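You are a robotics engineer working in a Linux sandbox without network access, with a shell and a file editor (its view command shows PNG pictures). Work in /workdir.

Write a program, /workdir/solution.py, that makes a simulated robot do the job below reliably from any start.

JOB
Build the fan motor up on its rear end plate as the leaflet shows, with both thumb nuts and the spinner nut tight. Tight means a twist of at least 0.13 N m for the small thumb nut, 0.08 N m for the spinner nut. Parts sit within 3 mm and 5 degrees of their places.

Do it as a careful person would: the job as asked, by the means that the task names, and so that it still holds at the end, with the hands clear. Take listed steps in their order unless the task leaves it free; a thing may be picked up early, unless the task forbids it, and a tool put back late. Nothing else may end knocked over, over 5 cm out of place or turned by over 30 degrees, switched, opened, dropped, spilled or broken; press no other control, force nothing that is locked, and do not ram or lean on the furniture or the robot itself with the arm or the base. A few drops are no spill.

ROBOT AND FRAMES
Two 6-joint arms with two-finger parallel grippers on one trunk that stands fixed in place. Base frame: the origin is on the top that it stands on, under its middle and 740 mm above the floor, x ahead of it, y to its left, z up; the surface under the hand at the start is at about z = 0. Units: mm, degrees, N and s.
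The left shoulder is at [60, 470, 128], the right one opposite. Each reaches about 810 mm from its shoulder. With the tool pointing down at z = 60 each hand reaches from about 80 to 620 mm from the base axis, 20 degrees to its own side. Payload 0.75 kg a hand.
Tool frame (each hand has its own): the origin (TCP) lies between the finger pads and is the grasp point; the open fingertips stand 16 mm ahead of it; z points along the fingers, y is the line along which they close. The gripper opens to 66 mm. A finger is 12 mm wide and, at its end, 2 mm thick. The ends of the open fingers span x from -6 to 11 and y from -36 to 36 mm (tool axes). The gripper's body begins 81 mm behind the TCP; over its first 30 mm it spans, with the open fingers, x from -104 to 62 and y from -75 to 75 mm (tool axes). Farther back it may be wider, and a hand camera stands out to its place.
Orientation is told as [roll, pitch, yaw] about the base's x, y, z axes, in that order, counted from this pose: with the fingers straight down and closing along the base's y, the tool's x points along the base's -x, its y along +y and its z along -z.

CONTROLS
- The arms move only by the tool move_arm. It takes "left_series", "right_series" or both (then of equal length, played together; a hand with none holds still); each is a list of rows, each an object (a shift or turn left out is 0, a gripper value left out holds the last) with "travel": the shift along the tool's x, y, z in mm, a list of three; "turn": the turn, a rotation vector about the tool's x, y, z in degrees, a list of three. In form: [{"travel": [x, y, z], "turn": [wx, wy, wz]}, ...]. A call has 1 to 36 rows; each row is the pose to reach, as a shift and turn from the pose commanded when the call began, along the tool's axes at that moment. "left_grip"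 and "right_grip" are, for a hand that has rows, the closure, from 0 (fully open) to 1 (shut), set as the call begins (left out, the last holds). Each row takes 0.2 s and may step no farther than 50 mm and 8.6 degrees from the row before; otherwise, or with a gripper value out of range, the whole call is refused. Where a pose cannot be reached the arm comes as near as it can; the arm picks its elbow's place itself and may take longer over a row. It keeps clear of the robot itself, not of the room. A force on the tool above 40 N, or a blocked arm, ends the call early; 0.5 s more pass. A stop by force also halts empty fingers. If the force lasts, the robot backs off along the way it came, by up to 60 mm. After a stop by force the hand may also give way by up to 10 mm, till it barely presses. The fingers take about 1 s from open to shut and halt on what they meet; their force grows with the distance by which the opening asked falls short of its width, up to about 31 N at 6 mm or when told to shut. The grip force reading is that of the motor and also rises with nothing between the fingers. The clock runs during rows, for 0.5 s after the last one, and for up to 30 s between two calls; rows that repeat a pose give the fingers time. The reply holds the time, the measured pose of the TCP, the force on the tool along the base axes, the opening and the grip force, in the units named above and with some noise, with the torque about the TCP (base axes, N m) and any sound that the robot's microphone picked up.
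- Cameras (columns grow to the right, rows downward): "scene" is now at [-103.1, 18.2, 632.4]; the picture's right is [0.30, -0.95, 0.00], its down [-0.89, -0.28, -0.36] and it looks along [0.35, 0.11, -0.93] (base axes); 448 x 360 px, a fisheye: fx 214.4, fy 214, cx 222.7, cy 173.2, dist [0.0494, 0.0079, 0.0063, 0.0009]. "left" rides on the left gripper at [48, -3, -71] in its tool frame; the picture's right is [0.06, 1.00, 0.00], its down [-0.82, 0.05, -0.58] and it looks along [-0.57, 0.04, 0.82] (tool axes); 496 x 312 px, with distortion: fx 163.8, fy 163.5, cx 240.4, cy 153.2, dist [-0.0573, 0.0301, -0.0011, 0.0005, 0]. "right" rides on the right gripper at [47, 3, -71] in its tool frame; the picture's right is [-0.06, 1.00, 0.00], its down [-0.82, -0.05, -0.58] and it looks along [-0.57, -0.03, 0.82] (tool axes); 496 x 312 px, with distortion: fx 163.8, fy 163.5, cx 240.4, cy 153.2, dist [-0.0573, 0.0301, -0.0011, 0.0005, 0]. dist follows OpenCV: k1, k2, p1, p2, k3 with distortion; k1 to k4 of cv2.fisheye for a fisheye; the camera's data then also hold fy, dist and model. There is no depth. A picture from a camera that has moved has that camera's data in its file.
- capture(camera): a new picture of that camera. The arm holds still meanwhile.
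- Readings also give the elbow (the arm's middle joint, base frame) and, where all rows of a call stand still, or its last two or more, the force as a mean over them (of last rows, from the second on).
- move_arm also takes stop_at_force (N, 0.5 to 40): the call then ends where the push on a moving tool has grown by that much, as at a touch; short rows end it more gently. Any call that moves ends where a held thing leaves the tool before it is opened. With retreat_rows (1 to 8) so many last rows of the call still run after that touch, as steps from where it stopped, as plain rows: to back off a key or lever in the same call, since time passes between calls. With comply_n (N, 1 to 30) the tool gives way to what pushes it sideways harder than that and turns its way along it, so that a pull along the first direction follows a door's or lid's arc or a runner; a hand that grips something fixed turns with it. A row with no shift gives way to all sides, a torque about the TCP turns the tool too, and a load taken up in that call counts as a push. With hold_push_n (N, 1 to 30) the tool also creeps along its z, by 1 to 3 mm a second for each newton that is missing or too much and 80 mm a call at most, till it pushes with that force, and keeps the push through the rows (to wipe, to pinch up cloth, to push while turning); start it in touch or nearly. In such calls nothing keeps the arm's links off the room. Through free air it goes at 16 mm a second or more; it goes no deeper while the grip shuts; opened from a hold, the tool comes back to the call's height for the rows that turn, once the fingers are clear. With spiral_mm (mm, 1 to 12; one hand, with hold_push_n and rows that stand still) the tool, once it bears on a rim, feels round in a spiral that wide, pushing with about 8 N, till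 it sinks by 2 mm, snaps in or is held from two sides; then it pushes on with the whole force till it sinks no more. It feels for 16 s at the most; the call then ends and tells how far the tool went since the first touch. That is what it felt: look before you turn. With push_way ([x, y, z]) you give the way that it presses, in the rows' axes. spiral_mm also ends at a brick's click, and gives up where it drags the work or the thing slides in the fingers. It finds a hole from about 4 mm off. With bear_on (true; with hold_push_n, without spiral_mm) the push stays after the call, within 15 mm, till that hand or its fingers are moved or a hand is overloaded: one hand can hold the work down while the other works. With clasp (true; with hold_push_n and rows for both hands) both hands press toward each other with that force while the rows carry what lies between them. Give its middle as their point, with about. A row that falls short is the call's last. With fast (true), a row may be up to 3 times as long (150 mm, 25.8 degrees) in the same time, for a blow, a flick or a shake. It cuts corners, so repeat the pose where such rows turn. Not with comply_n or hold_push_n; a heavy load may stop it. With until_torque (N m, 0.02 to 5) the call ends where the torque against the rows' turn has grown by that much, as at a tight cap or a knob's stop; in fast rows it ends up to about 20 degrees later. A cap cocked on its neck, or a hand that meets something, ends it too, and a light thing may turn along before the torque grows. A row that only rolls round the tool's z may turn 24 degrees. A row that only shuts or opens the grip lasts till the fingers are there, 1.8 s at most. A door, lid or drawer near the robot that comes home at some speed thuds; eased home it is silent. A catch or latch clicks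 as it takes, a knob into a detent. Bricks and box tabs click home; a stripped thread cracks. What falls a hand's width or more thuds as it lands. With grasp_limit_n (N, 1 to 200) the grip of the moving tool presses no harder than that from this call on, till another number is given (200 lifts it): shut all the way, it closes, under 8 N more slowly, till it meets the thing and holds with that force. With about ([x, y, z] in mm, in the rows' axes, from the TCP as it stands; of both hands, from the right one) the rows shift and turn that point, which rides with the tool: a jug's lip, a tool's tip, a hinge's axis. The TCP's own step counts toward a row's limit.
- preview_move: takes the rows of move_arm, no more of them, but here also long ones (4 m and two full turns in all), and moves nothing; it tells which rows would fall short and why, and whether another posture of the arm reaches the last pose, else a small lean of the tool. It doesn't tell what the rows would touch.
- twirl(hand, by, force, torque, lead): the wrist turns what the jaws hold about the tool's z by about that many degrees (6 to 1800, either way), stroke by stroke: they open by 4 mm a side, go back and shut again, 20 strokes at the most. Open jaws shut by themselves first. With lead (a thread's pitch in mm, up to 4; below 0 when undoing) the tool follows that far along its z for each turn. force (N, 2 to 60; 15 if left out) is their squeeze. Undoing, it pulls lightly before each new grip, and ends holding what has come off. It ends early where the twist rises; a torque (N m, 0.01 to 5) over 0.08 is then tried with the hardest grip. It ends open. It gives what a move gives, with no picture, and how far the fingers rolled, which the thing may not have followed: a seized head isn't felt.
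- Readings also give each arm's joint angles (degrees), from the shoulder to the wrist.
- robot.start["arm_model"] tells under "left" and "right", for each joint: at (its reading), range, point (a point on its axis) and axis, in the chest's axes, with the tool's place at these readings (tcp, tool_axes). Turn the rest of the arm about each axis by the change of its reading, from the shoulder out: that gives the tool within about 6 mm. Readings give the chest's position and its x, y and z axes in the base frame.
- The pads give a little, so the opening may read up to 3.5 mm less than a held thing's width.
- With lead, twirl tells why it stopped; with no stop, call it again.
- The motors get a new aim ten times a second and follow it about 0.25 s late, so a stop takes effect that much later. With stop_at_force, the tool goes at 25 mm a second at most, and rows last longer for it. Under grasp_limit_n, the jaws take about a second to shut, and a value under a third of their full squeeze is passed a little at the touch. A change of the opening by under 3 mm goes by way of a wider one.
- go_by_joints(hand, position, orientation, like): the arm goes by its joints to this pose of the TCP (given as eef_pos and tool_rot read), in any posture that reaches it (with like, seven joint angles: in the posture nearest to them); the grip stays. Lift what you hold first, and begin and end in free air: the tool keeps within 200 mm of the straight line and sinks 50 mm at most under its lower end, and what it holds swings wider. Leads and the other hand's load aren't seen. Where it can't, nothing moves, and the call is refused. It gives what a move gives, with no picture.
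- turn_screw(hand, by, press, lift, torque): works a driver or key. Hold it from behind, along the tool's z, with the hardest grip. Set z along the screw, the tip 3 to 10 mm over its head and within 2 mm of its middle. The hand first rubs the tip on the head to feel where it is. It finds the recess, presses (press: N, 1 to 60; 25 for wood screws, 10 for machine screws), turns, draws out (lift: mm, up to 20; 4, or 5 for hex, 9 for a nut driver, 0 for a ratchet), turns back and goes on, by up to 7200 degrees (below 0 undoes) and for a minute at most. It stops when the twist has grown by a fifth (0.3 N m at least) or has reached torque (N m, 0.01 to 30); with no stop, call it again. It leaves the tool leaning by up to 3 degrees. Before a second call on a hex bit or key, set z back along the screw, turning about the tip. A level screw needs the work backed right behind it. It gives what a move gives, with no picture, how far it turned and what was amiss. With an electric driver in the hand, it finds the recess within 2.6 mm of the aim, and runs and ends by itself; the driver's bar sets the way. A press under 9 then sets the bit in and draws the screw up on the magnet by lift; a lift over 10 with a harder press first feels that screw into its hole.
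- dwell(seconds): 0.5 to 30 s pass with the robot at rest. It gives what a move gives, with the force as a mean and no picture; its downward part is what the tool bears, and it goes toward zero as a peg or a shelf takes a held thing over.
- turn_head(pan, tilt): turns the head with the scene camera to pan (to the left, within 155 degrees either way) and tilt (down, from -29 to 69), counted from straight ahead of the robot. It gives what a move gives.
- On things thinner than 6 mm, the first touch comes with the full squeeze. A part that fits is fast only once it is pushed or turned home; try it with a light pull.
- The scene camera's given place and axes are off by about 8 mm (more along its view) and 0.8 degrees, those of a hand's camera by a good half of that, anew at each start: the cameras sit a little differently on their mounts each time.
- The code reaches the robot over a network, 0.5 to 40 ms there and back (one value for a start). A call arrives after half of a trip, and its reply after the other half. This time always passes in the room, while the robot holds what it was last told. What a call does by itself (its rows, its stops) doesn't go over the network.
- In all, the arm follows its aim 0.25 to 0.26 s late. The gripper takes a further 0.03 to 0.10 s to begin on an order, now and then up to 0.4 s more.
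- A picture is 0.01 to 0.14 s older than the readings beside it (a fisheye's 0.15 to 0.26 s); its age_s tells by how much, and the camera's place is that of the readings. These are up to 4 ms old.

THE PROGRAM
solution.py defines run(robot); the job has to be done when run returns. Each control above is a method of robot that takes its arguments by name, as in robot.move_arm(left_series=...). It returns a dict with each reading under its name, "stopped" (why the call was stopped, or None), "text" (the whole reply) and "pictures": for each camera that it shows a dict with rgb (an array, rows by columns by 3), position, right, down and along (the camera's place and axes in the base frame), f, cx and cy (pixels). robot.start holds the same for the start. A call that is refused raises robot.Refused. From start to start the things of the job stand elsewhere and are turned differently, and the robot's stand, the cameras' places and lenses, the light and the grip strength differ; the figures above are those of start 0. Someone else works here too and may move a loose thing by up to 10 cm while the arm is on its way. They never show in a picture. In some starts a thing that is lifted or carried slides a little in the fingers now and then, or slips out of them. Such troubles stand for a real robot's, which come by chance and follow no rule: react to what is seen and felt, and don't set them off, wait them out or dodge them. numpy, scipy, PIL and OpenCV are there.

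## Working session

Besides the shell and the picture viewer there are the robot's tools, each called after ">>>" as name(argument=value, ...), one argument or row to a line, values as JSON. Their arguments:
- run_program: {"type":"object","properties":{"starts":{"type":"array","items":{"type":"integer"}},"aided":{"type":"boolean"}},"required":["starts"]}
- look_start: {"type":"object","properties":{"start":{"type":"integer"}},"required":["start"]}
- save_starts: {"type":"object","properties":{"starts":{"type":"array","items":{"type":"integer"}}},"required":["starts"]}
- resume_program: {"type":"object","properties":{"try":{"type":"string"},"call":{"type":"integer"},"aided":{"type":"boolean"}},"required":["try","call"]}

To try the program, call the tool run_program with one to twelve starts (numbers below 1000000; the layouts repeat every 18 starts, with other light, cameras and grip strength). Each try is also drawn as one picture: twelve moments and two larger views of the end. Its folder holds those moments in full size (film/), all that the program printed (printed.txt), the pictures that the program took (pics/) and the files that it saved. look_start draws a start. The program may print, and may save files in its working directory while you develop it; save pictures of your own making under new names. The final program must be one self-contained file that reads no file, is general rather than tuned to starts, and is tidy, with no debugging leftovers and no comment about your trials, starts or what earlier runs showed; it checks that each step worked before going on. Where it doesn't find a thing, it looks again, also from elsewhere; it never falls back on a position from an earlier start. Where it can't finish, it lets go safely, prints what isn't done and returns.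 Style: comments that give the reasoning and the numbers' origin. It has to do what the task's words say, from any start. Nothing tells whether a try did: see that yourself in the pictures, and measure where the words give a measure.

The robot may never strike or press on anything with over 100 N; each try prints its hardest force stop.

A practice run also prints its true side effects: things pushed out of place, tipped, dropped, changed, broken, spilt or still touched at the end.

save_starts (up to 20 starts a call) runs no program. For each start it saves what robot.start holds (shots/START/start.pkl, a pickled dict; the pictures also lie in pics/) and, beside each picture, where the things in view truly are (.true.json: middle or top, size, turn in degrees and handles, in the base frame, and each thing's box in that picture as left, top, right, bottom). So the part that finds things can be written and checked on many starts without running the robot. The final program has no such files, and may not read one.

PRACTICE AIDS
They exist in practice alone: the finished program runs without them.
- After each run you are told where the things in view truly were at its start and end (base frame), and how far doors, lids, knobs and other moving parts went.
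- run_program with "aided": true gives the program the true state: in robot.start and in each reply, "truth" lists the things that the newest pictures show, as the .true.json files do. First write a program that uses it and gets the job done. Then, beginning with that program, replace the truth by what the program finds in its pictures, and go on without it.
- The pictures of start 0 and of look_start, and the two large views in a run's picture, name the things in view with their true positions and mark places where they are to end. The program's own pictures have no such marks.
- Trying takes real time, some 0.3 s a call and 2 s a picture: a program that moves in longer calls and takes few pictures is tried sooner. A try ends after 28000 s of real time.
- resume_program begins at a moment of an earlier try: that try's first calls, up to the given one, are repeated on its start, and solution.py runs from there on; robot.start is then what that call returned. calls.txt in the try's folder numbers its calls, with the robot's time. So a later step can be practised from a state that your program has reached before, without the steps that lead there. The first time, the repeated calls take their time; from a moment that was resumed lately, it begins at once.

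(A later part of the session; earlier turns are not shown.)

```bash
cd /workdir; cat src/h_arm.py
```

```text
# ---------------------------------------------------------------------- arms

# Friction holds each joint back by about this much (degrees) on its way.
SLACK = np.array([0.27, 0.55, 0.45, 0.3, 0.12, 0.27])
STRAIGHTEST = 26.0          # the elbow's reading; at 11 degrees the arm is stretched out


class Trouble(Exception):
    """A step did not work."""


class Arm:
    """Moves one arm by the true pose of its fingertips, making up for friction and sag."""

    def __init__(self, robot, side):
        self.robot, self.side, self.errors = robot, side, Errors(side)
        self.lead = np.zeros(6)         # how far each joint's command is ahead of the joint
        self.held = None                # the thing in the fingers, told in the frame of their tips
        self.read(robot.start)

    def read(self, reply):
        roll, pitch, yaw = reply[self.side + "_tool_rot"]
        self.q = inverse(self.side, np.array(reply[self.side + "_eef_pos"]), tool_axes(yaw, pitch, roll))
        position, self.axes = self.errors.tool(self.q)
        self.tip = position + self.axes @ TIP
        self.opening = reply[self.side + "_grip_width"]
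        self.reply = reply
        return reply

    def joints(self, tip, axes):
        return self.errors.joints(tip - axes @ TIP, axes)

    def at_ease(self, q):
        """Whether the elbow is neither stretched out nor folded onto the arm's foot, and stays over the table.

        A wall may stand beside its left edge, so the left upper arm (300 mm) may lean 60 mm that way."""
        return STRAIGHTEST < q[2] < 146 and (self.side == "right" or np.prod(np.sin(np.radians(q[:2]))) > -0.2)

    def reaches(self, tip, axes):
        """Whether the pose can be had at ease, with the wrist clear of its stops."""
        q = self.joints(tip, axes)
        return self.at_ease(q) and abs(q[3]) < 80 and 15 < q[4] < 122 and abs(q[5]) < 165

    def leaned(self, tip, axes):
        """These axes, leaning to or from the shoulder as far as it takes to be at ease at the point."""
        outward = (tip - shoulder(self.side)) * [1, 1, 0]
        hinge = np.cross(outward, UP) / np.linalg.norm(outward)
        choices = (turn(angle * hinge) @ axes for angle in sorted(range(-42, 43, 2), key=abs))
        return next((choice for choice in choices if self.at_ease(self.joints(tip, choice))), axes)

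    def draw_in(self):
        """An arm that is stretched out cannot be steered along lines, so it is bent by its joints."""
        if self.q[2] < STRAIGHTEST:
            position, axes = forward(self.side, self.q)
            inward = (shoulder(self.side) - position) * [1, 1, 0]
            position = position + 80 * inward / np.linalg.norm(inward)
            like = np.insert(inverse(self.side, position, axes), 2, 0)
            self.read(self.robot.go_by_joints(hand=self.side, position=position.tolist(), like=like.tolist(),
                                              orientation=list(self.reply[self.side + "_tool_rot"])))
            self.lead = np.zeros(6)

    def command(self, q, lead):
        """The commanded pose that leaves the joints at q; the shoulder and elbow sag by half a degree."""
        return forward(self.side, q + lead - np.array([0, 0.45, 0.45, 0, 0, 0]) * gravity(self.side, q))

    def rows(self, poses):
        start, start_axes = self.command(self.q, self.lead)
        rows = [np.zeros(6)]
        for position, axes in poses:
            row = np.r_[(position - start) @ start_axes, turn_between(start_axes, axes) @ start_axes]
            # A row may step 50 mm and 8.6 degrees at most.
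            far = np.linalg.norm(row[:3] - rows[-1][:3]) / 49
            wide = np.linalg.norm(turn_between(turn(rows[-1][3:]), turn(row[3:]))) / 8.4
            rows += list(np.linspace(rows[-1], row, int(max(far, wide)) + 2)[1:])
        return [{"travel": row[:3].tolist(), "turn": row[3:].tolist()} for row in rows[1:]]

    def send(self, rows, opening=None, **options):
        options[self.side + "_series"] = rows
        if opening is not None:
            options[self.side + "_grip"] = float(np.clip(1 - opening / FULL_OPENING, 0, 1))
        self.read(self.robot.move_arm(**options))
        if self.reply["stopped"]:
            self.lead = np.zeros(6)     # a stop sets the command to where the arm is
            raise Trouble(self.reply["stopped"])

    def follow(self, path, **options):
        """Goes through a list of joint angles, each joint's command leading by its friction."""
        # 26 rows turn by less than half a circle, so their rotation vectors do not flip.
        for first in range(0, len(path), 26):
            lead, start, last, poses = self.lead, self.q, self.q, []
            for q in path[first:first + 26]:
                lead, last = np.where(abs(q - last) > 0.03, np.sign(q - last) * SLACK, lead), q
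                poses.append(self.command(q, lead))
            self.send(self.rows(poses), **options)
            # Where a joint stops is partly chance, so only half of its miss is put down to the command.
            blame = np.where(abs(last - start) > 0.3, 0.5, 0)
            self.lead = np.clip(lead - (1 - blame) * (self.q - last), -2 * SLACK, 2 * SLACK)

    def path(self, poses, step=35.0):
        """Joint angles along straight lines through the poses (tip, axes), a row apart."""
        path, tip, axes = [], self.tip, self.axes
        for next_tip, next_axes in poses:
            turning = turn_between(axes, next_axes)
            if abs(turning[2]) > 60:
                # The wrist has stops, so a wide turn goes the way that its joint can.
                rolled = (self.joints(next_tip, next_axes) - self.joints(tip, axes))[5] * SIGN[self.side]
                if rolled * turning[2] < 0:
                    turning = turning * (1 - 360 / np.linalg.norm(turning))
            count = int(max(1, np.ceil(np.linalg.norm(next_tip - tip) / step), np.ceil(np.linalg.norm(turning) / 6.5)))
            for part in np.arange(1, count + 1) / count:
                point = tip + (next_tip - tip) * part
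                path.append(self.joints(point, self.leaned(point, turn(turning * part) @ axes)))
            tip, axes = next_tip, next_axes
        return path

    def go(self, *poses, step=35.0, rest=1, **options):
        path = self.path(poses, step)
        self.follow(path + path[-1:] * rest, **options)
        if np.linalg.norm(self.tip - poses[-1][0]) > 15:
            self.lead = np.zeros(6)
            raise Trouble(f"the {self.side} hand fell short of its pose")

    def rest(self, rows=2, **options):
        self.send([{"travel": [0, 0, 0]}] * rows, **options)

    def roll(self, angle, pace=23.5, wait=0, **options):
        """Turns the hand about its own axis, clockwise as seen from above, after waiting for some rows.

        Returns the torque against the turn, with the wrist's friction in it."""
        count, before = int(abs(angle) / pace) + 1, self.q
        steps = [0] * wait + [angle * i / count for i in range(1, count + 1)] + [angle]
        self.send([{"turn": [0, 0, float(step)]} for step in steps], **options)
        self.lead = np.r_[(self.lead + before - self.q)[:5], np.sign(self.q - before)[5] * SLACK[5]]
        return self.reply[self.side + "_moment"][2]

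    def roll_to(self, axes, **options):
        self.roll(SIGN[self.side] * (self.q - self.joints(self.tip, axes))[5], **options)

    def settle(self, tip, axes, tolerance=0.7, tries=5, rise=7.0):
        """Comes down onto a pose. Joints that stick cannot be nudged, so a miss means a new approach."""
        goal = self.joints(tip, axes)
        above = self.joints(tip + rise * UP, axes)
        way = np.r_[1, 1, 1, 1, np.sign(goal - above)[4], 1]
        # Joints that the descent does not move are backed off by enough to take up their slack.
        above = goal - way * np.maximum(way * (goal - above), [0.2, 0.4, 0.4, 0.6, 0.4, 0.8])
        for attempt in range(tries):
            poses = [self.command(above, -way * SLACK)] * 2
            poses += [self.command(goal + (above - goal) * left, way * SLACK) for left in (0.75, 0.5, 0.25, 0, 0)]
            self.send(self.rows(poses))
            off = self.tip - tip
            touches = off[2] > 3.5
            self.lead = way * SLACK - (self.q - goal) * (1 if touches else 0.5 if attempt else 0.3)
            if touches or (np.hypot(off[0], off[1]) < tolerance and abs(off[2]) < 2 * tolerance):
                break
        return off

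    def strain(self, path, lead, **options):
        """Commands joint angles that the arm may be kept from. What it falls short by stays in the lead."""
        self.send(self.rows([self.command(q, lead) for q in path]), **options)
        self.lead = path[-1] + lead - self.q

    def relax(self, **options):
        """Takes the strain off: the command goes to where the arm is, and friction keeps the arm there."""
        self.strain([self.q], np.zeros(6), **options)

    def sink(self, height, step):
        """Lowers the fingertips, step by step, to a height or till something stops them.

        The joints give by 1.2 mm for each newton, so what stops the hand is pressed with a few newtons only."""
        aim, axes, lead = self.tip, self.axes, np.clip(self.lead, -SLACK, SLACK)
        while self.tip[2] > height + 1.5:
            before = self.tip[2]
            # Sideways the aim gives way to what guides the hand.
            aim = np.r_[(aim + self.tip)[:2] / 2, max(before - step, height - 1)]
            goal = self.joints(aim, axes)
            change = goal - self.joints(aim + UP, axes)
            lead = np.where(abs(change) > 0.02, np.sign(change) * SLACK, lead)
            self.strain([goal], lead)
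            note("sink", self.tip - aim, self.tip[2], self.reply[self.side + "_force"], quiet=True)  #dev
            if before - self.tip[2] < 1.0:
                break

    def tug(self):
        """Pulls upward with about 6 N. Tells whether the hand is held back."""
        self.relax()
        height, goal = self.tip[2], self.joints(self.tip + 7 * UP, self.axes)
        self.strain([goal] * 2, np.where(abs(goal - self.q) > 0.1, np.sign(goal - self.q) * SLACK, 0))
        risen = self.tip[2] - height
        note("tug", risen, self.reply[self.side + "_force"])  #dev
        self.relax()
        return risen < 3.5

    def carried(self):
        return self.held.out_of(self.tip, self.axes)

    def pose_for(self, foot, axes):
        """The hand's pose with these axes that puts the held thing's foot at a point."""
        return foot - axes @ self.held.position, axes

    def look(self):
        picture = self.robot.capture(camera=self.side)["pictures"][self.side]
        return View(picture, self.errors, self.q, self.opening)
```

```bash
cd /workdir; cat src/m_build.py
```

```text
# ------------------------------------------------------------------ building

TURNS = 6           # from where a thread takes to the nut's seat


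@dataclass
class Screwing:
    """How a kind of nut is turned."""
    yaw: float      # the hand's at the start of a stroke, against the rear plate
    sweep: float    # of one stroke
    tips: float     # the fingertips above the nut's seat
    tight: float    # the job's twist (N m)
    aim: float      # that, with a margin for the readings' noise


# At a stud the fingers meet the shaft beyond 30 degrees either way; on the shaft the wrist's range is the limit.
SCREWING = {NUT: Screwing(WORK_YAW + 30, 60, 8, 0.13, 0.20), SPINNER: Screwing(90, 288, 3.5, 0.08, 0.15)}


def next_aim(misses):
    """Where a part is the most likely to go onto its post, given the places where it did not (mm off the aim)."""
    steps = np.arange(-4, 4.1, 0.25)
    grid = np.array([(x, y) for x in steps for y in steps])

    def goes_on(places):
        # Chamfers guide a part from about 1.4 mm off.
        return 1 / (1 + np.exp((np.linalg.norm(places[:, None] - grid, axis=2) - 1.4) / 0.3))

    # The aim is off by some 0.85 mm as a rule, and now and then by 2 mm.
    chance = sum(weight * np.exp(-(grid**2).sum(1) / (2 * spread**2)) for weight, spread in [(1, 0.85), (0.05, 2)])
    chance *= np.prod(1 - 0.85 * goes_on(np.reshape(misses, (-1, 2))), axis=0)
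    return grid[np.argmax(goes_on(grid) @ chance)]


class Assembly(Handling):
    """Puts the parts on the rear end plate, one by one."""

    def __init__(self, robot):
        super().__init__(robot)
        self.done = []
        self.brought = False        # whether the part of the present step may be on the motor
        self.bias = np.zeros(3)     # from where the posts are reckoned to be to where the hand's camera sees them

    def mounting_axes(self, step):
        """The hand's axes with which a part can be put in its place: a list of choices for each way to hold it."""
        if step.kind.square:
            choices = [(0, 180), (-90, 90)]
        elif step.thread:
            choices = [[SCREWING[step.kind].yaw]]
        else:
            choices = [WORK_YAW + np.array([0, -12, 12])]
        return [[self.bench.built[0].axes @ tool_axes(yaw) for yaw in yaws] for yaws in choices]

    def mounting_room(self, step, axes, things):
        tip = self.bench.place_of(step).at(z=step.kind.grip)
        if not self.left.reaches(tip, axes):
            return -np.inf
        return min([40.0] + [clearance(tip, axes, FULL_OPENING, thing.cloud()) for thing in things])

    def make_room(self, step):
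        """Moves away the parts that would hinder a step, or that it would put out of the fingers' reach."""
        bench = self.bench
        for thing in list(bench.loose):
            # A front plate that does not lie flat on the table may hide other parts, or pin them down.
            if thing.kind is PLATE and (thing.tilt() > 1 or thing.position[2] > 4):
                self.shift(thing)
                self.survey(thing.position)
        place = bench.place_of(step)
        for thing in list(bench.loose):
            if thing.kind is not step.kind and np.linalg.norm((thing.position - place.position)[:2]) < 150:
                hinders = any(-np.inf < max(self.mounting_room(step, axes, [thing]) for axes in choices) < 5
                              for choices in self.mounting_axes(step))
                if not hinders and step.kind.large:
                    now, then = self.best_grasp(thing), self.best_grasp(thing, [place])
                    hinders = now is not None and now.room > 0 and (then is None or then.room < min(now.room - 1, 4)
                                                                    or now.direct > then.direct)
                if hinders:
                    note("in the way", thing)  #dev
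                    self.shift(thing)

    def fetch(self, kind):
        """Gets a part into the left hand, gripped from straight above."""
        thing = self.part(kind)
        for _ in range(3):
            grasp = self.best_grasp(thing)
            if grasp is None or grasp.direct:
                return self.pick(thing, grasp)
            thing = self.shift(thing)
        raise Trouble(f"the {kind.name} cannot be gripped from above")

    def line_up(self, step, axes):
        """Brings the held part over its post, and measures both. Returns the hand's axes that set the part straight."""
        arm, fixture = self.left, self.bench.built[0]
        self.travel(arm, *arm.pose_for(fixture.at(*step.at, step.entries[0] + 14) + self.bias, axes))
        view = self.examine(arm)
        if step.entries[0] >= STUD_TOP:
            post = Thing(POST, fixture.at(*step.at, SHAFT_TOP if step.at == CENTRE else STUD_TOP) + self.bias)
            others = [thing for thing in self.bench.built if thing.kind is not ROTOR] + [arm.carried()]
            # One picture tells well where an upright post is sideways, but not how far away it is.
            seen, share = fit(post, [view], [0, 0.9, 0, 0, 0, 0], others, arm.axes, (2.5, 2, 1.5, 1, 1))
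            self.bias += 0.8 * (seen.position - post.position) * (share > 0.5)
            note("post", (seen.position - post.position) @ arm.axes, share, self.bias)  #dev
        if step.kind.square:
            return fixture.axes @ about_z(180 * round((arm.carried().yaw() - fixture.yaw()) / 180)) @ arm.held.axes.T
        if step.kind is ROTOR:
            return Rotation.align_vectors(UP, axes @ arm.held.axes[:, 2])[0].as_matrix() @ axes
        return axes

    def insert(self, step, axes):
        """Lowers the held part into its place, or, if it is a nut, starts its thread.

        Where it catches on the way, it is lifted a little and tried somewhat aside."""
        arm, fixture, misses = self.left, self.bench.built[0], []
        entries = [fixture.at(z=entry)[2] for entry in step.entries]
        # Fingertips that reach below a part's foot land first.
        rest = fixture.at(z=step.seat + step.thread + max(0, -step.kind.grip))[2]
        for tries in (4, 8, 12):
            axes, height = self.line_up(step, axes), entries[0]
            place, self.brought = (fixture.at(*step.at) + self.bias)[:2], True
            while len(misses) < tries:
                off = arm.settle(*arm.pose_for(np.r_[place + next_aim(misses), height + 3], axes))
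                note("over", off, next_aim(misses))  #dev
                ahead = [entry for entry in entries if entry < height - 15]
                height = self.lower(arm, ahead[0] + 8 if ahead else rest - 4)
                aside = arm.carried().position[:2] - place
                note("low", height - rest, aside, arm.look() and "")  #dev
                if ahead and height < ahead[0] + 11:
                    height = ahead[0]
                    continue
                # Heights are known to about 1 mm.
                if height < rest + (2.3 if len(misses) < 2 else step.slack):
                    if not step.thread:
                        return
                    arm.roll(60)
                    if arm.tug():
                        return
                    height = entries[0]
                misses.append(aside)
        raise Trouble(f"the {step.kind.name} would not go into its place")

    def mount(self, step):
        """Puts the held part on the motor and lets it go."""
        arm, bench = self.left, self.bench
        choices = [axes for each in self.mounting_axes(step) for axes in each
                   if not step.kind.square or abs((bench.built[0].axes.T @ axes @ arm.held.axes.T)[0, 0]) > 0.7]
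        self.insert(step, max(choices, key=lambda axes: min(self.mounting_room(step, axes, bench.loose), 8)))
        arm.relax()
        self.release(arm, 7 if step.thread else 11)

    # Screwing

    def block_impeller(self):
        """Puts the right hand's shut fingers between two blades, and returns the poses of their way back."""
        arm, impeller = self.right, self.bench.built[-1]
        gap = -75 + wrap(blade_gap(self.left.look(), impeller) + 75, 72)
        # Nearly level and with its camera up, the hand keeps below the left one and above the table.
        axes = about_z(np.clip(gap, -90, -55)) @ tool_axes(0, 70)
        tip = impeller.at(z=-3) + 46 * about_z(gap)[:, 0]
        way = [(np.array([330.0, -200, 200]), tool_axes(-80)), (tip - 50 * axes[:, 2], axes)]
        self.out.add(arm)
        arm.go(*way, opening=0, rest=2)
        note("blocker", gap, arm.look() and arm.q)  #dev
        arm.go((tip, axes), step=10, rest=2)
        note("blocked", arm.tip - tip, arm.look() and arm.reply["right_force"])  #dev
        return way[::-1]

    def regrip(self, step, axes):
        """Opens the fingers round a nut and turns them back, to the start of a stroke."""
        arm = self.left
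        tip = self.bench.place_of(step).at(z=SCREWING[step.kind].tips) + self.bias + axes @ OFF_AXIS
        arm.roll_to(axes, wait=2, opening=step.kind.width + 7)
        if arm.tip[2] > tip[2] + 15:
            arm.settle(tip + 22 * UP, axes, 1.2)
        if abs(arm.tip - tip).max() > 2.2:
            note("resettle", arm.tip - tip, quiet=True)  #dev
            arm.settle(tip, axes, 1.0, rise=5)

    def spin_down(self, step):
        """Turns a nut down its thread in quick strokes, to just short of its seat."""
        arm, how, width = self.left, SCREWING[step.kind], step.kind.width
        axes = self.mounting_axes(step)[0][0]
        for stroke in range(int((360 * TURNS - 60) / how.sweep)):
            self.regrip(step, axes)
            reading = arm.roll(how.sweep, pace=21, wait=2, opening=width - 8)
            note("stroke", stroke, reading, arm.opening, arm.tip - self.bench.place_of(step).position, stroke % 8 == 0 and arm.look() and "", quiet=True)  #dev
            if abs(arm.opening - width) > 3:
                raise Trouble(f"the {step.kind.name} is not between the fingers")

    def tighten(self, how):
        """Turns a nut in small steps till the twist is as aimed at, or the stroke is over. Returns the twist."""
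        arm = self.left
        # With open fingers the reading is the wrist's own friction.
        idle = [arm.roll(1.2) for _ in range(7)][1:]
        arm.rest(1, opening=0)
        twists = []
        while len(twists) < 4 or (np.mean(twists[-3:]) < how.aim and 3 * len(twists) < min(how.sweep, 130) - 10):
            twists.append(arm.roll(3) - np.mean(idle))
            if len(twists) % 3 == 1: arm.look()  #dev
        note("tighten", np.round(idle, 2), np.round(twists, 2), arm.opening, arm.reply["left_grip_force"], arm.look() and "")  #dev
        note("again", [arm.roll(0.01) for _ in range(4)])  #dev
        return np.mean(twists[-4:])

    def screw(self, step):
        """Turns a nut down its thread and makes it tight."""
        how, axes = SCREWING[step.kind], self.mounting_axes(step)[0][0]
        self.spin_down(step)
        for _ in range(4):
            self.regrip(step, axes)
            twist = self.tighten(how)
            if twist > how.tight:
                break
        self.regrip(step, axes)
        return twist

    def fasten(self, step):
        way_back = []
        try:
            if step.kind is SPINNER:
                way_back = self.block_impeller()
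            twist = self.screw(step)
            print(f"The {step.kind.name} took a twist of {twist:.2f} N m.")
        finally:
            self.left.rest(3, opening=step.kind.width + 7)
            if way_back:
                self.right.go(*way_back)
                self.park(self.right)

    # Checking

    def look_at(self, step):
        """A picture of a step's place from above, between the open fingers."""
        arm, fixture = self.left, self.bench.built[0]
        above = fixture.at(*step.at, max(115, step.entries[0] + 12 + step.kind.height * (step.kind is SPINNER)))
        if np.linalg.norm((arm.tip - above)[:2]) < 8:
            arm.go((np.r_[arm.tip[:2], above[2]], arm.axes), step=20)
        else:
            self.travel(arm, above, self.mounting_axes(step)[0][0])
        arm.rest(3, opening=FULL_OPENING)
        return arm.look()

    def is_on(self, step, view):
        bench, place = self.bench, self.bench.place_of(step)
        seen, score = search(place, [view], 2.5, others=bench.built, heights=np.arange(0, step.thread + 1))
        seen, share = fit(seen, [view], [1, 1, 0.5, 1, 1, 1], bench.built)
        note("inspect", step.kind.name, seen.position - place.position, seen.tilt(), score, share, colour_misfit(seen, [view]))  #dev
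        # A bearing's rings look like those of what it sits on, so it has to score higher.
        return score > (0.58 if step.kind is BEARING else 0.43)

    def attempt(self, step):
        """One go at a step. After a trouble it goes on from where the part has got to."""
        if self.recover() or not self.brought or not self.is_on(step, self.look_at(step)):
            self.brought = False
            self.make_room(step)
            self.fetch(step.kind)
            self.mount(step)
        if step.thread:
            self.fasten(step)
        if not self.is_on(step, self.look_at(step)):
            self.unsure = self.bench.built[0].position
            raise Trouble(f"the {step.kind.name} is not in its place")
        self.bench.built.append(self.bench.place_of(step))
        self.bench.wanted.remove(step.kind)

    def build(self):
        self.first_survey()
        for step in STEPS:
            note("STEP", step.kind.name)  #dev
            self.brought = False
            for _ in range(6):
                try:
                    self.attempt(step)
                    break
                except Trouble as trouble:
                    print(f"Trying again, as {trouble}.")
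                    note("TROUBLE", str(trouble), self.left.look() and "")  #dev
            else:
                raise Trouble(f"the {step.kind.name} could not be fitted")
            self.done.append(step)

    def leave(self):
        """Lets go of anything held, on a free spot if it can, and takes both hands away."""
        for arm in (self.left, self.right):
            with suppress(Trouble):
                if arm.held is not None:
                    self.set_down(arm)
            if arm.held is not None:
                arm.sink(0, 4.5)
                arm.relax()
                self.release(arm)
            if arm in self.out:
                self.park(arm)
```

```bash
cd /workdir; cat src/l_job.py
```

```text
# ------------------------------------------------------------------ handling

# The left hand's round over the table (x, y, z of the tips, yaw, pitch, roll); the right hand's is its mirror
# image. The tilts and turns let the pictures tell the errors of the single joints apart.
ROUND = [(260, 440, 200, 0, 0, 0), (380, 420, 190, 0, 8, 0), (380, 280, 175, 0, 0, 10), (380, 140, 190, 0, 5, -10),
         (360, 20, 175, 0, 0, 0), (270, 20, 190, 0, 10, 0), (270, 160, 175, 0, 15, 0), (270, 300, 190, 0, -12, 0),
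         (150, 250, 175, 0, 10, 0), (150, 130, 190, 0, 0, 12), (160, 20, 175, 0, 8, 0),
         (170, 60, 175, -60, 0, 0), (290, 30, 175, -90, 0, 0), (330, 150, 180, -100, 10, 0), (340, 290, 190, -90, 0, -12),
         (300, 410, 175, -120, 0, 0), (200, 240, 175, -170, 0, 0),
         (180, 130, 180, 80, 0, 0), (310, 70, 175, 70, 0, 0), (330, 230, 180, 90, 10, 0), (300, 370, 175, 90, 0, 12)]
LOOKOUTS = [(side, (x, sign * y, z), about_z(sign * yaw) @ tool_axes(0, pitch, sign * roll))
            for side, sign in SIGN.items() for x, y, z, yaw, pitch, roll in ROUND if side == "left" or y < 400]

OFF_AXIS = np.array([2.5, 0, 0])    # from a nut to the fingertips' middle, so that it lies near the wrist's axis


class Handling:
    """Finds the parts, picks them up and sets them down."""

    def __init__(self, robot):
        self.arms = {side: Arm(robot, side) for side in SIGN}
        self.left, self.right = self.arms.values()
        self.out = {self.left, self.right}      # the arms that are not parked
        self.bench = Bench()
        self.views = {}                         # the newest view from each lookout
        self.unsure = None                      # a place where the hands may have upset something

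    # Ways

    def travel(self, arm, tip, axes, **options):
        """Goes up, across and down, with the other arm out of the way."""
        if arm not in self.out:
            for other in list(self.out):
                self.park(other)
            self.out.add(arm)
        height = self.bench.carry_height(arm)
        start, end = np.r_[arm.tip[:2], max(height, arm.tip[2])], np.r_[tip[:2], max(height, tip[2])]
        points = [arm.tip + 25 * UP, start, start] if arm.tip[2] < height - 25 else [start]
        poses = [(point, arm.axes) for point in points]
        if np.linalg.norm(turn_between(arm.axes, axes)) > 35 or np.linalg.norm(end - start) > 170:
            poses += [(mid_table(start), arm.axes), (mid_table(end), axes)]
        poses += [(end, axes)] + [(np.array(tip, float), axes)] * bool(tip[2] < height)
        arm.go(*[(point, arm.leaned(point, turned)) for point, turned in poses], rest=2, **options)

    def park(self, arm):
        self.travel(arm, np.array([250.0, 420 * SIGN[arm.side], 230]), tool_axes(0))
        self.out.discard(arm)

    # Looking

    def look_from(self, numbers):
        for number in sorted(numbers):
            side, tip, axes = LOOKOUTS[number]
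            # A picture serves wherever the hand has got to.
            with suppress(Trouble):
                self.travel(self.arms[side], np.array(tip, float), axes, opening=FULL_OPENING, step=42)
            self.views[number] = self.arms[side].look()
            note("survey", number, quiet=True)  #dev
        return [self.views[number] for number in numbers]

    def first_survey(self):
        """Calibrates the arms on a round of pictures, and finds the rear end plate and the parts in them."""
        bench = self.bench
        for arm in self.arms.values():
            arm.draw_in()
        self.park(self.right)
        for _ in range(2):
            views = self.look_from(range(len(LOOKOUTS)))
            calibration = Calibration(views, {side: arm.errors for side, arm in self.arms.items()})
            found = find(Patch(views, *TABLE), [FIXTURE] + bench.wanted, {}, [], [])
            if any(thing.kind is FIXTURE and merit > 0.4 for thing, merit in found.items()):
                break
        else:
            raise Trouble("the rear end plate is not to be seen")
        calibration.add_landmarks([thing for thing, merit in found.items() if merit > 0.45 and thing.kind is not PLATE])
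        for arm in self.arms.values():
            arm.read(arm.reply)
        for thing, merit in found.items():
            lean = 2 * (thing.kind is PLATE)
            thing = fit(thing, nearest_views(views, thing, 8), [5, 5, 4, lean, lean, 2], reaches=(4, 3, 2, 1.5, 1, 1))[0]
            if thing.kind is FIXTURE:
                bench.built.append(thing)
            else:
                bench.loose[levelled(thing)] = merit
        bench.note_tall(calibration.points)
        bench.note_clutter(Patch(views, *TABLE))
        note("errors", {side: arm.errors.values for side, arm in self.arms.items()}, quiet=True)  #dev
        note("found", bench.loose)  #dev
        # Close views from three sides give the plate's pose in the posture that the arm will work in.
        views, above = [], bench.built[0].at(z=115)
        self.travel(self.left, above, tool_axes(45))
        for yaw in (45, WORK_YAW, -135):
            self.left.go((above, tool_axes(yaw)), rest=2)
            views.append(self.left.look())
        note("fixture", bench.built[0])  #dev
        bench.built[0], share = fit(bench.built[0], views, [2, 2, 1, 0, 0, 1], list(bench.loose))
        note("fixture", bench.built[0], share)  #dev
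        if share < 0.3:
            raise Trouble("the rear end plate could not be measured")

    def survey(self, place=None):
        """Looks again for the loose parts round a place, or all over the table."""
        bench, numbers, corners = self.bench, list(self.views), TABLE
        if place is not None:
            spot = np.r_[place[:2], 10][None]
            numbers = sorted((number for number in numbers if self.views[number].shows(spot)[0]),
                             key=lambda number: np.linalg.norm(self.views[number].position - spot))[:9]
            # Things are moved by up to 100 mm.
            corners = place[:2] + np.array([[-130], [130]])
        patch = Patch(self.look_from(numbers), *corners)
        # What the new views would not show well stays as it is known.
        known = {thing: merit for thing, merit in bench.loose.items()
                 if (abs(thing.position[:2] - corners.mean(0)) > np.ptp(corners, axis=0) / 2 - 30).any()
                 or len(nearest_views(patch.views, thing, 3)) < 3}
        found = find(patch, bench.wanted, known, bench.built, bench.doubted)
        bench.loose = {levelled(thing): merit for thing, merit in found.items()}
        bench.note_clutter(patch)
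        note("found", place, bench.loose)  #dev

    def seek(self, things):
        """Looks for parts that are not where they were seen: nearby, or anywhere if the sightings were faint."""
        merit = max([self.bench.loose.pop(thing) for thing in things])
        self.survey(things[0].position if merit > 0.45 else None)

    def watch(self, arm):
        """Takes a picture, and makes sure that the parts in it are still where they were."""
        view = arm.look()
        gone = self.bench.missing(view)
        note("watch", gone, quiet=not gone)  #dev
        if gone:
            self.bench.doubted += gone
            self.seek(gone)
            self.bench.faint += gone
            raise Trouble(f"a {gone[0].kind.name} was not where it had been")
        return view

    def part(self, kind):
        """A loose part of a kind: of those that were seen well the nearest to the motor, as it may get in the way."""
        for _ in range(2):
            parts = [thing for thing in self.bench.loose if thing.kind is kind]
            if parts:
                return max(parts, key=lambda thing: (min(self.bench.loose[thing], 0.5),
                                                     -np.linalg.norm(thing.position - self.bench.built[0].position)))
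            self.survey()
        raise Trouble(f"no {kind.name} is to be seen")

    # Picking up and setting down

    def best_grasp(self, thing, more=()):
        """The best way for either hand to take a part, even if more things were to stand about."""
        if thing.kind.square:
            yaws = thing.yaw() + np.arange(0, 360, 90)
        elif thing.kind is WASHER and thing.position[2] > 5:
            # It is too thin to be gripped above its rail, so the fingers go down on either side of that.
            yaws = across_rail(list(self.views.values()), thing) + np.array([90, -90])
        else:
            yaws = np.arange(0, 360, 15)
        obstacles = np.vstack([self.bench.obstacles(thing)] + [other.cloud() for other in more])
        grasps = list(self.bench.grasps(self.left, thing, yaws, [0], obstacles))
        if not any(grasp.merit > 5 for grasp in grasps):
            grasps += self.bench.grasps(self.left, thing, yaws, [-24, -12, 12, 24, 32], obstacles)
            # The right hand helps if it can pass the part on, or else to bring it nearer.
            if (any(out_of_reach(spot) < 0 for spot in self.bench.spots(thing, "right")[:1])
                    or not any(grasp.room > 3 for grasp in grasps)):
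                grasps += self.bench.grasps(self.right, thing, yaws, [-24, -12, 0, 12, 24], obstacles)
        return max(grasps, key=lambda grasp: grasp.merit + 3 * min(grasp.room - 1.5, 0), default=None)

    def pick(self, thing, grasp):
        if grasp is None or grasp.room < -3:
            raise Trouble(f"the fingers have no room at the {thing.kind.name}")
        arm, axes, kind = grasp.arm, grasp.axes, thing.kind
        note("pick", thing, arm.side, "yaw %.0f lean %.0f room %.1f merit %.1f open %.0f" % (np.degrees(np.arctan2(-axes[0, 1], axes[1, 1])), np.degrees(np.arccos(min(1, -axes[2, 2]))), grasp.room, grasp.merit, grasp.opening))  #dev
        self.travel(arm, np.r_[thing.position[:2], self.bench.carry_height(arm)], axes, opening=FULL_OPENING)
        self.watch(arm)
        above = thing.at(z=kind.height + 22)
        arm.go((above, arm.leaned(above, axes)), opening=min(FULL_OPENING, kind.width + 36), rest=2)
        view, others = self.watch(arm), self.bench.things(thing)
        seen, score = search(thing, [view], 8, others=others)
        lean = 1.5 * (thing.tilt() > 1)
        seen, share = fit(seen, [view], [2, 2, 0.3, lean, lean, 3 * kind.square], others)
        note("seen", seen, seen.position - thing.position, score, share, colour_misfit(seen, [view]))  #dev
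        if score < 0.38 or share < 0.35:
            self.bench.doubted.append(thing)
            self.seek([thing])
            raise Trouble(f"the {kind.name} did not show from near")
        self.bench.tried.append((thing, axes))
        self.unsure = thing.position
        axes = seen.axes @ thing.axes.T @ axes
        tip = seen.at(z=kind.grip) + axes @ OFF_AXIS * (kind in (NUT, SPINNER) and grasp.direct)
        # A plate that lies on other parts is gripped higher, so that they stay behind.
        tip[2] = max(tip[2] + (kind is PLATE and tip[2] > 4), 1.0 + 6 * abs(axes[2, 0]))
        above = tip + (kind.height - kind.grip + 4) * UP
        arm.go((above, arm.leaned(above, axes)), opening=grasp.opening)
        arm.settle(tip + min(kind.height - kind.grip + 3, 15) * UP, axes, 1.0)
        arm.go((tip + UP, axes), step=5)
        if kind is WASHER and seen.position[2] < 5:
            arm.sink(-4, 3)
            arm.relax()
        elif abs(arm.tip - tip).max() > 0.8:
            arm.settle(tip, axes, 0.7, tries=3, rise=5)
        arm.rest(1, opening=0)
        note("shut", arm.tip - tip, arm.opening, arm.reply[arm.side + "_grip_force"])  #dev
        del self.bench.loose[thing]
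        # The pads give, so the opening reads up to 3.5 mm less than the width.
        if not -3.5 < arm.opening - kind.width < 2:
            arm.rest(3, opening=grasp.opening)
            raise Trouble(f"the fingers did not close on the {kind.name} as they should")
        # Closing, the fingers centre it between them.
        arm.held = seen.within(arm.tip, arm.axes)
        arm.held.position[1] = 0
        arm.go((arm.tip + 22 * UP, arm.leaned(arm.tip + 22 * UP, axes)), step=7, rest=2)
        self.examine(arm)
        self.unsure = None

    def check_grip(self, arm):
        if arm.opening < 2:
            name, self.unsure, arm.held = arm.held.kind.name, arm.carried().position, None
            raise Trouble(f"the {name} has slipped out of the fingers")

    def examine(self, arm):
        """Measures how the part sits in the fingers, and returns the picture."""
        self.check_grip(arm)
        view, held, kind, fits = arm.look(), arm.carried(), arm.held.kind, []
        for slide in np.arange(0, min(kind.height - kind.grip, 13), 2.5):
            seen, share = fit(Thing(kind, held.position - slide * UP, held.axes), [view],
                              [0.6, 0.5, 0.75 if slide else 0.15, 0.5, 0.7, 2 * kind.square], frame=arm.axes)
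            # From the camera's side a slide down looks much like a shift across, which is the less likely.
            across = (seen.position - held.position) @ arm.axes[:, 0]
            fits.append((share - 0.04 * across**2 - 0.1 * (slide > 0), seen))
            note("slide", slide, share, (seen.position - held.position) @ arm.axes, quiet=True)  #dev
        merit, seen = max(fits, key=lambda each: each[0])
        note("held", arm.held, seen.within(arm.tip, arm.axes).position - arm.held.position, merit, arm.opening)  #dev
        arm.held = seen.within(arm.tip, arm.axes)
        return view

    def lower(self, arm, height):
        """Lowers the held part's foot to a height, or till it bears on something. Returns the height that it got to."""
        # A washer is so thin that a harder push would turn it in the fingers.
        arm.sink(height + arm.tip[2] - arm.carried().position[2], 3 if arm.held.kind is WASHER else 4.5)
        self.check_grip(arm)
        return arm.carried().position[2]

    def set_down(self, arm):
        """Stands the held part on a free spot, from where the left hand can take it well."""
        bench, held = self.bench, arm.held
        kind, obstacles, best = held.kind, bench.obstacles(), (-np.inf, None, None)
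        for spot in bench.spots(Thing(kind, arm.carried().position), arm.side)[:150]:
            for yaw in range(0, 360, 30):
                thing = Thing(kind, (*spot, min(kind.feet)), about_z(yaw))
                axes = thing.axes @ held.axes.T
                room = bench.room_at(arm, thing, axes, min(FULL_OPENING, kind.width + 12), obstacles)
                if room is not None:
                    best = max(best, (min(room, 12) - abs(arm.joints(thing.position, axes)[5]) / 120, thing, axes),
                               key=lambda option: option[0])
            if best[0] > 8:
                break
        room, thing, axes = best
        if room < 0:
            raise Trouble(f"there is no free spot for the {kind.name}")
        note("set down", thing, room)  #dev
        self.travel(arm, *arm.pose_for(thing.at(z=18), axes))
        self.examine(arm)
        axes = thing.axes @ arm.held.axes.T
        for _ in range(3):
            arm.settle(*arm.pose_for(thing.at(z=5), axes), 1.5)
            self.lower(arm, thing.position[2] - 12)
            arm.relax()
            # The rotor stands on the end of its shaft, and topples if it leans by 5 degrees.
            if arm.carried().tilt() < 1.5:
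                break
        down = arm.carried()
        note("down", down)  #dev
        self.release(arm)
        above = np.r_[arm.tip[:2], kind.height + 15]
        arm.go((above, arm.leaned(above, axes)), step=12)
        thing = Thing(kind, (*down.position[:2], thing.position[2]), about_z(down.yaw()))
        bench.loose[thing] = 1.0
        return thing

    def release(self, arm, gap=11):
        arm.rest(3, opening=min(FULL_OPENING, arm.held.kind.width + gap))
        arm.held = None

    def shift(self, thing):
        """Moves a part to a free spot."""
        grasp = self.best_grasp(thing)
        self.pick(thing, grasp)
        return self.set_down(grasp.arm)

    def recover(self):
        """After a trouble: puts down what is still held, and looks again where things may have moved.

        Tells whether it put something down."""
        holding = [arm for arm in self.arms.values() if arm.held is not None]
        for arm in holding:
            self.check_grip(arm)
            self.set_down(arm)
        if self.unsure is not None:
            self.survey(self.unsure)
            self.unsure = None
        return bool(holding)
```

```bash
cd /workdir; cat src/g_parts.py src/n_run.py exp/log.py exp/nut2.py mk.py
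```

```text
# --------------------------------------------------------------------- parts

@dataclass(eq=False)
class Kind:
    """What the parts of one kind have in common. Sizes and colours are measured from pictures of them."""
    name: str
    shape: list             # solids, standing on z = 0
    rings: tuple            # a height, and the diameters of circles there that show from above
    paint: tuple            # diameter and height of a circle on which it has its colour
    colour: tuple           # logarithms of red / green, blue / green and brightness, against the table's
    colour_spread: tuple
    width: float = 0.0      # where it is gripped
    grip: float = 0.0       # the fingertips above its foot
    feet: tuple = (0.0,)    # heights at which it may lie
    square: bool = False

    @property
    def height(self):
        return max(solid.top for solid in self.shape)

    @property
    def large(self):
        return self.height > 25 or self.width > 25


def ring(width, height, bore, rings=()):
    return [Prism(width, 0, height, holes=[(0, 0, bore)], rings=rings)]


CENTRE = (0.0, 0.0)
STUDS = [(22.75, -22.75), (-22.75, 22.75)]
VENTS = [(19.05, 19.05, 9.7), (-19.05, -19.05, 9.7)]
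PLATE_LEVEL = 30.0          # the rear end plate's top above the table: the fixture's z = 0
STUD_TOP = 70.0
RAIL = 17.0                 # the wooden rests that bearings and washers lie on

FIXTURE = Kind("rear end plate",
               [Prism(58, -4, 0, corner=6.4, holes=VENTS + [(0, 0, 9.3)]), Prism(25.3, 0, 2.6, holes=[(0, 0, 21.2)]),
                Prism(73.4, -PLATE_LEVEL, -18.2, corner=4, length=111.7)]
               + [Prism(5, 0, STUD_TOP, at=stud) for stud in STUDS]
               + [Prism(8, -18.2, -18.1, at=(x, y)) for x in (-28.9, 28.9) for y in (-49, 49)],
               (3, (24, 9.3)), (36, 0), (-0.1, 0.19, 0.42), (0.06, 0.07, 0.25), feet=(PLATE_LEVEL,))
BEARING = Kind("bearing", ring(22, 7, 8, rings=(17.6, 12.2)),
               (7, (22, 12.2)), (15, 7), (-0.08, 0.17, -0.25), (0.06, 0.07, 0.3), 22, 3.5, (RAIL, 0))
SLEEVE = Kind("sleeve", ring(11.9, 16, 6.4),
              (16, (11.9, 6.4)), (9, 14), (-0.09, 0.16, 0.23), (0.06, 0.07, 0.25), 12, 5)
STATOR = Kind("stator", [Prism(58, 8, 28, corner=6.6, holes=[(*stud, 8) for stud in STUDS] + [(0, 0, 32.3)]),
                         Prism(49, 28, 34.5, holes=[(0, 0, 34.4)]), Prism(49, 0, 8, holes=[(0, 0, 34.4)])],
              (33, (49, 34.4)), (42, 34), (0.38, -0.26, -0.36), (0.12, 0.12, 0.3), 58, 15, square=True)
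ROTOR = Kind("rotor", [Prism(7, 0, 26), Prism(30, 26, 45), Prism(7, 45, 91.5), Prism(5.3, 91.5, 127)],
             (45, (30,)), (20, 45), (-0.09, 0.17, 0.1), (0.06, 0.07, 0.3), 7, 82)
SPACER = Kind("red spacer", ring(13.8, 12.5, 7.8),
              (13, (13.8, 7.8)), (10.5, 11), (0.7, 0.1, -0.33), (0.22, 0.1, 0.3), 14, 5)
PLATE = Kind("front end plate", [Prism(58, 0, 4, corner=6.4, holes=[(*stud, 6.2) for stud in STUDS] + VENTS + [(0, 0, 9.6)]),
                                 Prism(25.4, 4, 7.3, holes=[(0, 0, 9.6)])],
             (7.3, (25.4, 9.6)), (36, 4), (-0.12, 0.18, 0.38), (0.06, 0.07, 0.25), 58, -0.3, (1.7, 8.7, 16.7), square=True)
WASHER = Kind("washer", ring(14.4, 2.3, 7),
              (3, (14.4, 7)), (10.7, 2), (0.0, 0.07, -0.5), (0.1, 0.1, 0.25), 14.5, -1.5, (RAIL, 0))
NUT = Kind("thumb nut", ring(16.5, 14, 6.5),
           (13, (16.5, 6.5)), (11.5, 13), (0.02, -0.4, 0.1), (0.12, 0.16, 0.4), 16.5, 6)
COLLAR = Kind("blue collar", ring(17.8, 8.3, 6.2),
              (9, (17.8, 6.2)), (12, 8), (-0.38, 0.59, -0.03), (0.14, 0.14, 0.3), 18, 1.8)
IMPELLER = Kind("impeller", ring(28, 21.5, 7.5) + [Blades(120, 0, 12)],
                (20, (28, 7.5)), (20, 21), (-0.75, 0.21, -0.04), (0.22, 0.1, 0.3), 28, 17)
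SPINNER = Kind("spinner nut", [Prism(23.4, 0, 10), Dome(22.3, 10, 23.3)],
               (9, (23.4,)), (14, 18), (-0.05, 0.16, -0.86), (0.08, 0.08, 0.28), 23.5, 3.5)
POST = Kind("top of a stud or of the shaft", [Prism(5.5, -25, 0)], (), (), (), ())
KINDS = [FIXTURE, STATOR, IMPELLER, ROTOR, PLATE, SPINNER, BEARING, COLLAR, SPACER, NUT, WASHER, SLEEVE]


@dataclass(eq=False)
class Step:
    """One part's place on the rear end plate. Heights are those of its foot, and add up from the parts' sizes."""
    kind: Kind
    at: tuple
    seat: float         # where it ends
    entries: tuple      # where, on its way down, it meets a post or a hole
    thread: float = 0.0     # how far above its seat it rests before it is screwed down
    slack: float = 4.0      # how far above its place it may be let go, if it will not go lower


SHAFT_TOP = 118.5
STEPS = [Step(BEARING, CENTRE, 0, (3,)),
         *[Step(SLEEVE, stud, 0, (STUD_TOP,)) for stud in STUDS],
         Step(STATOR, CENTRE, 8, (STUD_TOP - 8,)),
         Step(ROTOR, CENTRE, -8.7, (19,)),
         Step(SPACER, CENTRE, 36.3, (SHAFT_TOP,)),
         Step(BEARING, CENTRE, 49, (SHAFT_TOP,)),
         *[Step(SLEEVE, stud, 36, (STUD_TOP,)) for stud in STUDS],
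         Step(PLATE, CENTRE, 52, (SHAFT_TOP + 2, STUD_TOP), slack=3),
         *[Step(WASHER, stud, 56.8, (STUD_TOP + 1,), slack=9.5) for stud in STUDS],
         *[Step(NUT, stud, 59, (STUD_TOP,), 6.3) for stud in STUDS],
         Step(COLLAR, CENTRE, 79.5, (SHAFT_TOP,)),
         Step(IMPELLER, CENTRE, 88.7, (SHAFT_TOP,)),
         Step(SPINNER, CENTRE, 111, (SHAFT_TOP,), 6.0)]


def run(robot):
    robot = Logged(robot)  #dev
    job = Assembly(robot)
    try:
        job.build()
    except (Trouble, robot.Refused) as trouble:
        print(f"Stopped, as {trouble}. Not done:", ", ".join(step.kind.name for step in STEPS if step not in job.done))
        note("GAVE UP", str(trouble))  #dev
    except Exception: note("CRASH", traceback.format_exc()); print(traceback.format_exc()[-600:])  #dev
    try:
        job.leave()
    except (Trouble, robot.Refused) as trouble:
        print(f"The hands could not be taken clear, as {trouble}.")
    finally: note("END", len(job.done)); robot.close()  #dev
import pickle, traceback, time
np.set_printoptions(precision=2, suppress=True, linewidth=400)
LOG = {"calls": [], "notes": []}
NOW = [0]
TEXT = open("log.txt", "w")


class Logged:
    """Counts the calls and keeps their readings."""
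    def __init__(self, robot):
        self.robot, self.start, self.Refused = robot, robot.start, robot.Refused
        self.keep("start", {}, robot.start)

    def keep(self, name, args, reply):
        r = {k: v for k, v in reply.items() if k not in ("pictures", "text", "arm_model")}
        NOW[0] = reply.get("time", NOW[0])
        lines = [l for l in reply.get("text", "").split("\n") if not l.startswith(("left_", "right_", "chest", "head", "time", "left joints", "right joints", "stops so"))]
        LOG["calls"].append((name, {k: v for k, v in args.items() if not k.endswith("series")}, r, lines))
        if name == "move_arm" and any(l.strip() for l in lines) and not reply.get("stopped"):
            note("said", " | ".join(lines)[:200], quiet=not any(w in reply["text"] for w in ("sound", "heard", "crack", "thud", "click")))

    def __getattr__(self, name):
        def call(**args):
            reply = getattr(self.robot, name)(**args)
            self.keep(name, args, reply)
            return reply
        return call

    def close(self):
        pickle.dump(LOG, open("log.pkl", "wb")); TEXT.flush()


def plain(x):
    if isinstance(x, Thing): return ("thing", x.kind.name, x.position.copy(), x.axes.copy())
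    if isinstance(x, dict): return [(plain(k), plain(v)) for k, v in x.items()]
    if isinstance(x, (list, tuple)): return [plain(v) for v in x]
    return x.copy() if isinstance(x, np.ndarray) else x if isinstance(x, (str, int, float, bool, np.number, np.bool_, type(None))) else str(x)


def shown(x):
    if isinstance(x, Thing): return "%s(%.1f %.1f %.1f%s%s)" % (x.kind.name.split()[-1] if x.kind is not SPINNER else "spinner", *x.position, " y%.0f" % x.yaw() if x.kind.square or x.kind is FIXTURE else "", " t%.1f" % min(x.tilt(), 180 - x.tilt()) if 0.5 < x.tilt() < 179.5 else "")
    if isinstance(x, dict): return " ".join(shown(k) + ":" + shown(v) for k, v in x.items())
    if isinstance(x, (list, tuple)): return "[" + " ".join(map(shown, x)) + "]"
    if isinstance(x, (float, np.floating)): return "%.2f" % x
    return str(x)


def note(tag, *args, quiet=False):
    call, now = len(LOG["calls"]) - 1, NOW[0]
    LOG["notes"].append((tag, call, plain(args)))
    print("%s%d %.0fs %s" % ("." * quiet, call, now, tag), *map(shown, args), file=TEXT, flush=True)
def run(robot):
    robot = Logged(robot)
    job = Assembly(robot)
    try:
        nut_experiment(job, robot)
    except Exception:
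        note("CRASH", traceback.format_exc()); print(traceback.format_exc()[-300:])
    finally:
        robot.close()


def true_of(arm, name, near, r=12):
    ts = [t for t in arm.reply.get("truth") or [] if t["name"] == name and np.linalg.norm(np.array(t["centre"][:2]) - near[:2]) < r]
    return (*ts[0]["centre"], ts[0]["yaw"], ts[0].get("tilt", 0)) if ts else (np.nan,) * 5


def retry(job, action):
    for _ in range(3):
        try:
            job.recover()
            return action()
        except Trouble as t:
            note("TROUBLE", str(t))
    raise Trouble("gave up")


def nut_experiment(job, robot):
    job.first_survey()
    arm, bench = job.left, job.bench
    fx = bench.built[0]
    for step, offsets in ((STEPS[10], [(0, 0), (1.5, 0), (-1.5, 0), (0, -1.5), (0, 1.5)]), (STEPS[11], [(0, 0), (0, 1), (-1, 0), (0, -1), (1.3, 0)])):
        note("STEP", "washer")
        retry(job, lambda: (job.make_room(step), job.fetch(WASHER)))
        axes = job.line_up(step, fx.axes @ tool_axes(WORK_YAW))
        place = fx.at(*step.at) + job.bias
        for i, o in enumerate(offsets):
            foot = place + axes @ np.r_[o, 0] + 74 * UP
            if i: arm.go(arm.pose_for(foot + 6 * UP, axes), step=6)
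            off = arm.settle(*arm.pose_for(foot, axes))
            h = job.lower(arm, place[2] + 57)
            note("peck", o, off, h - place[2], (arm.carried().position - place) @ axes, true_of(arm, "fibre washer", place), arm.reply["left_force"])
        arm.relax()
        job.release(arm)
        note("let go", true_of(arm, "fibre washer", place))
        view = job.look_at(step)
        note("after", true_of(arm, "fibre washer", place))
        bench.wanted.remove(WASHER)
    step = STEPS[12]
    note("STEP", "nut")
    retry(job, lambda: (job.fetch(NUT), job.mount(step)))
    place = bench.place_of(step).position + job.bias
    true = lambda: true_of(arm, "small thumb nut", place)
    note("mounted", true(), true_of(arm, "fibre washer", place))
    job.spin_down(step)
    note("spun", true())
    top = place + 14 * UP
    for pitch, roll, dx, s in [(0, 0, -2.5, 6), (0, 0, -2.5, 6), (0, 0, -2.5, 14), (0, 6, -2.5, 12), (0, -6, -2.5, 12), (0, 12, -2.5, 11),
                               (0, 0, -7, 14), (0, 0, 7, 14), (15, 0, -4, 13), (-15, 0, 4, 13), (-30, 0, 2.5, 14), (-45, 0, 0, 14), (0, 0, -2.5, 6)]:
        def pose(k, up=0.0):
            axes = fx.axes @ tool_axes(WORK_YAW + 22 - 3 * k, pitch, roll)
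            return top - axes @ [dx, 0, -s] + up * UP, axes
        if not arm.reaches(*pose(0)):
            note("skip", pitch, roll); continue

        def twist():
            lever = arm.tip - arm.axes @ TIP - top
            return arm.reply["left_moment"][2] + np.cross(lever, arm.reply["left_force"])[2] / 1000

        def step_to(k):
            q = arm.joints(*pose(k)); change = q - arm.joints(*pose(k - 1))
            arm.strain([q] * 2, np.where(abs(change) > 0.05, np.sign(change) * SLACK, np.clip(lead, -SLACK, SLACK)))
        arm.go((arm.tip + 18 * UP, arm.axes), pose(0, 18), opening=30, rest=1)
        arm.settle(*pose(0), 1.0, tries=3)
        lead = arm.lead
        idle = []
        for k in range(1, 5):
            step_to(k); idle.append(twist())
        arm.look()
        before = (arm.tip - pose(4)[0]) @ arm.axes
        arm.rest(1, opening=0)
        y0, out = true()[3], []
        for k in range(5, 15):
            step_to(k); out.append((twist() - np.mean(idle[1:]), -wrap(true()[3] - y0), arm.opening, *arm.reply["left_force"], *((arm.tip - pose(k)[0]) @ arm.axes)))
        out = np.array(out)
        note("variant", (pitch, roll, dx, s), before, np.array(idle), arm.reply["left_grip_force"], y0, "\n   ", out[:, 0].round(2), out[:, 1], "\n   ", out[-1, 2:], out)
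        arm.relax()
        arm.rest(3, opening=30)
    arm.go((arm.tip + 50 * UP, arm.axes))
import sys,glob
# usage: mk.py [--final] extra.py ...  -> solution.py = src/* + extras
s=''.join(open(f).read() for f in sorted(glob.glob('/workdir/src/*.py')))
if '--final' in sys.argv: s=''.join(l for l in s.splitlines(True) if not l.rstrip().endswith('#dev'))
else:
    for f in ['/workdir/exp/log.py']+sys.argv[1:]: s+='\n\n'+open(f).read()
open('/workdir/solution.py','w').write(s); compile(s,'solution.py','exec')
```

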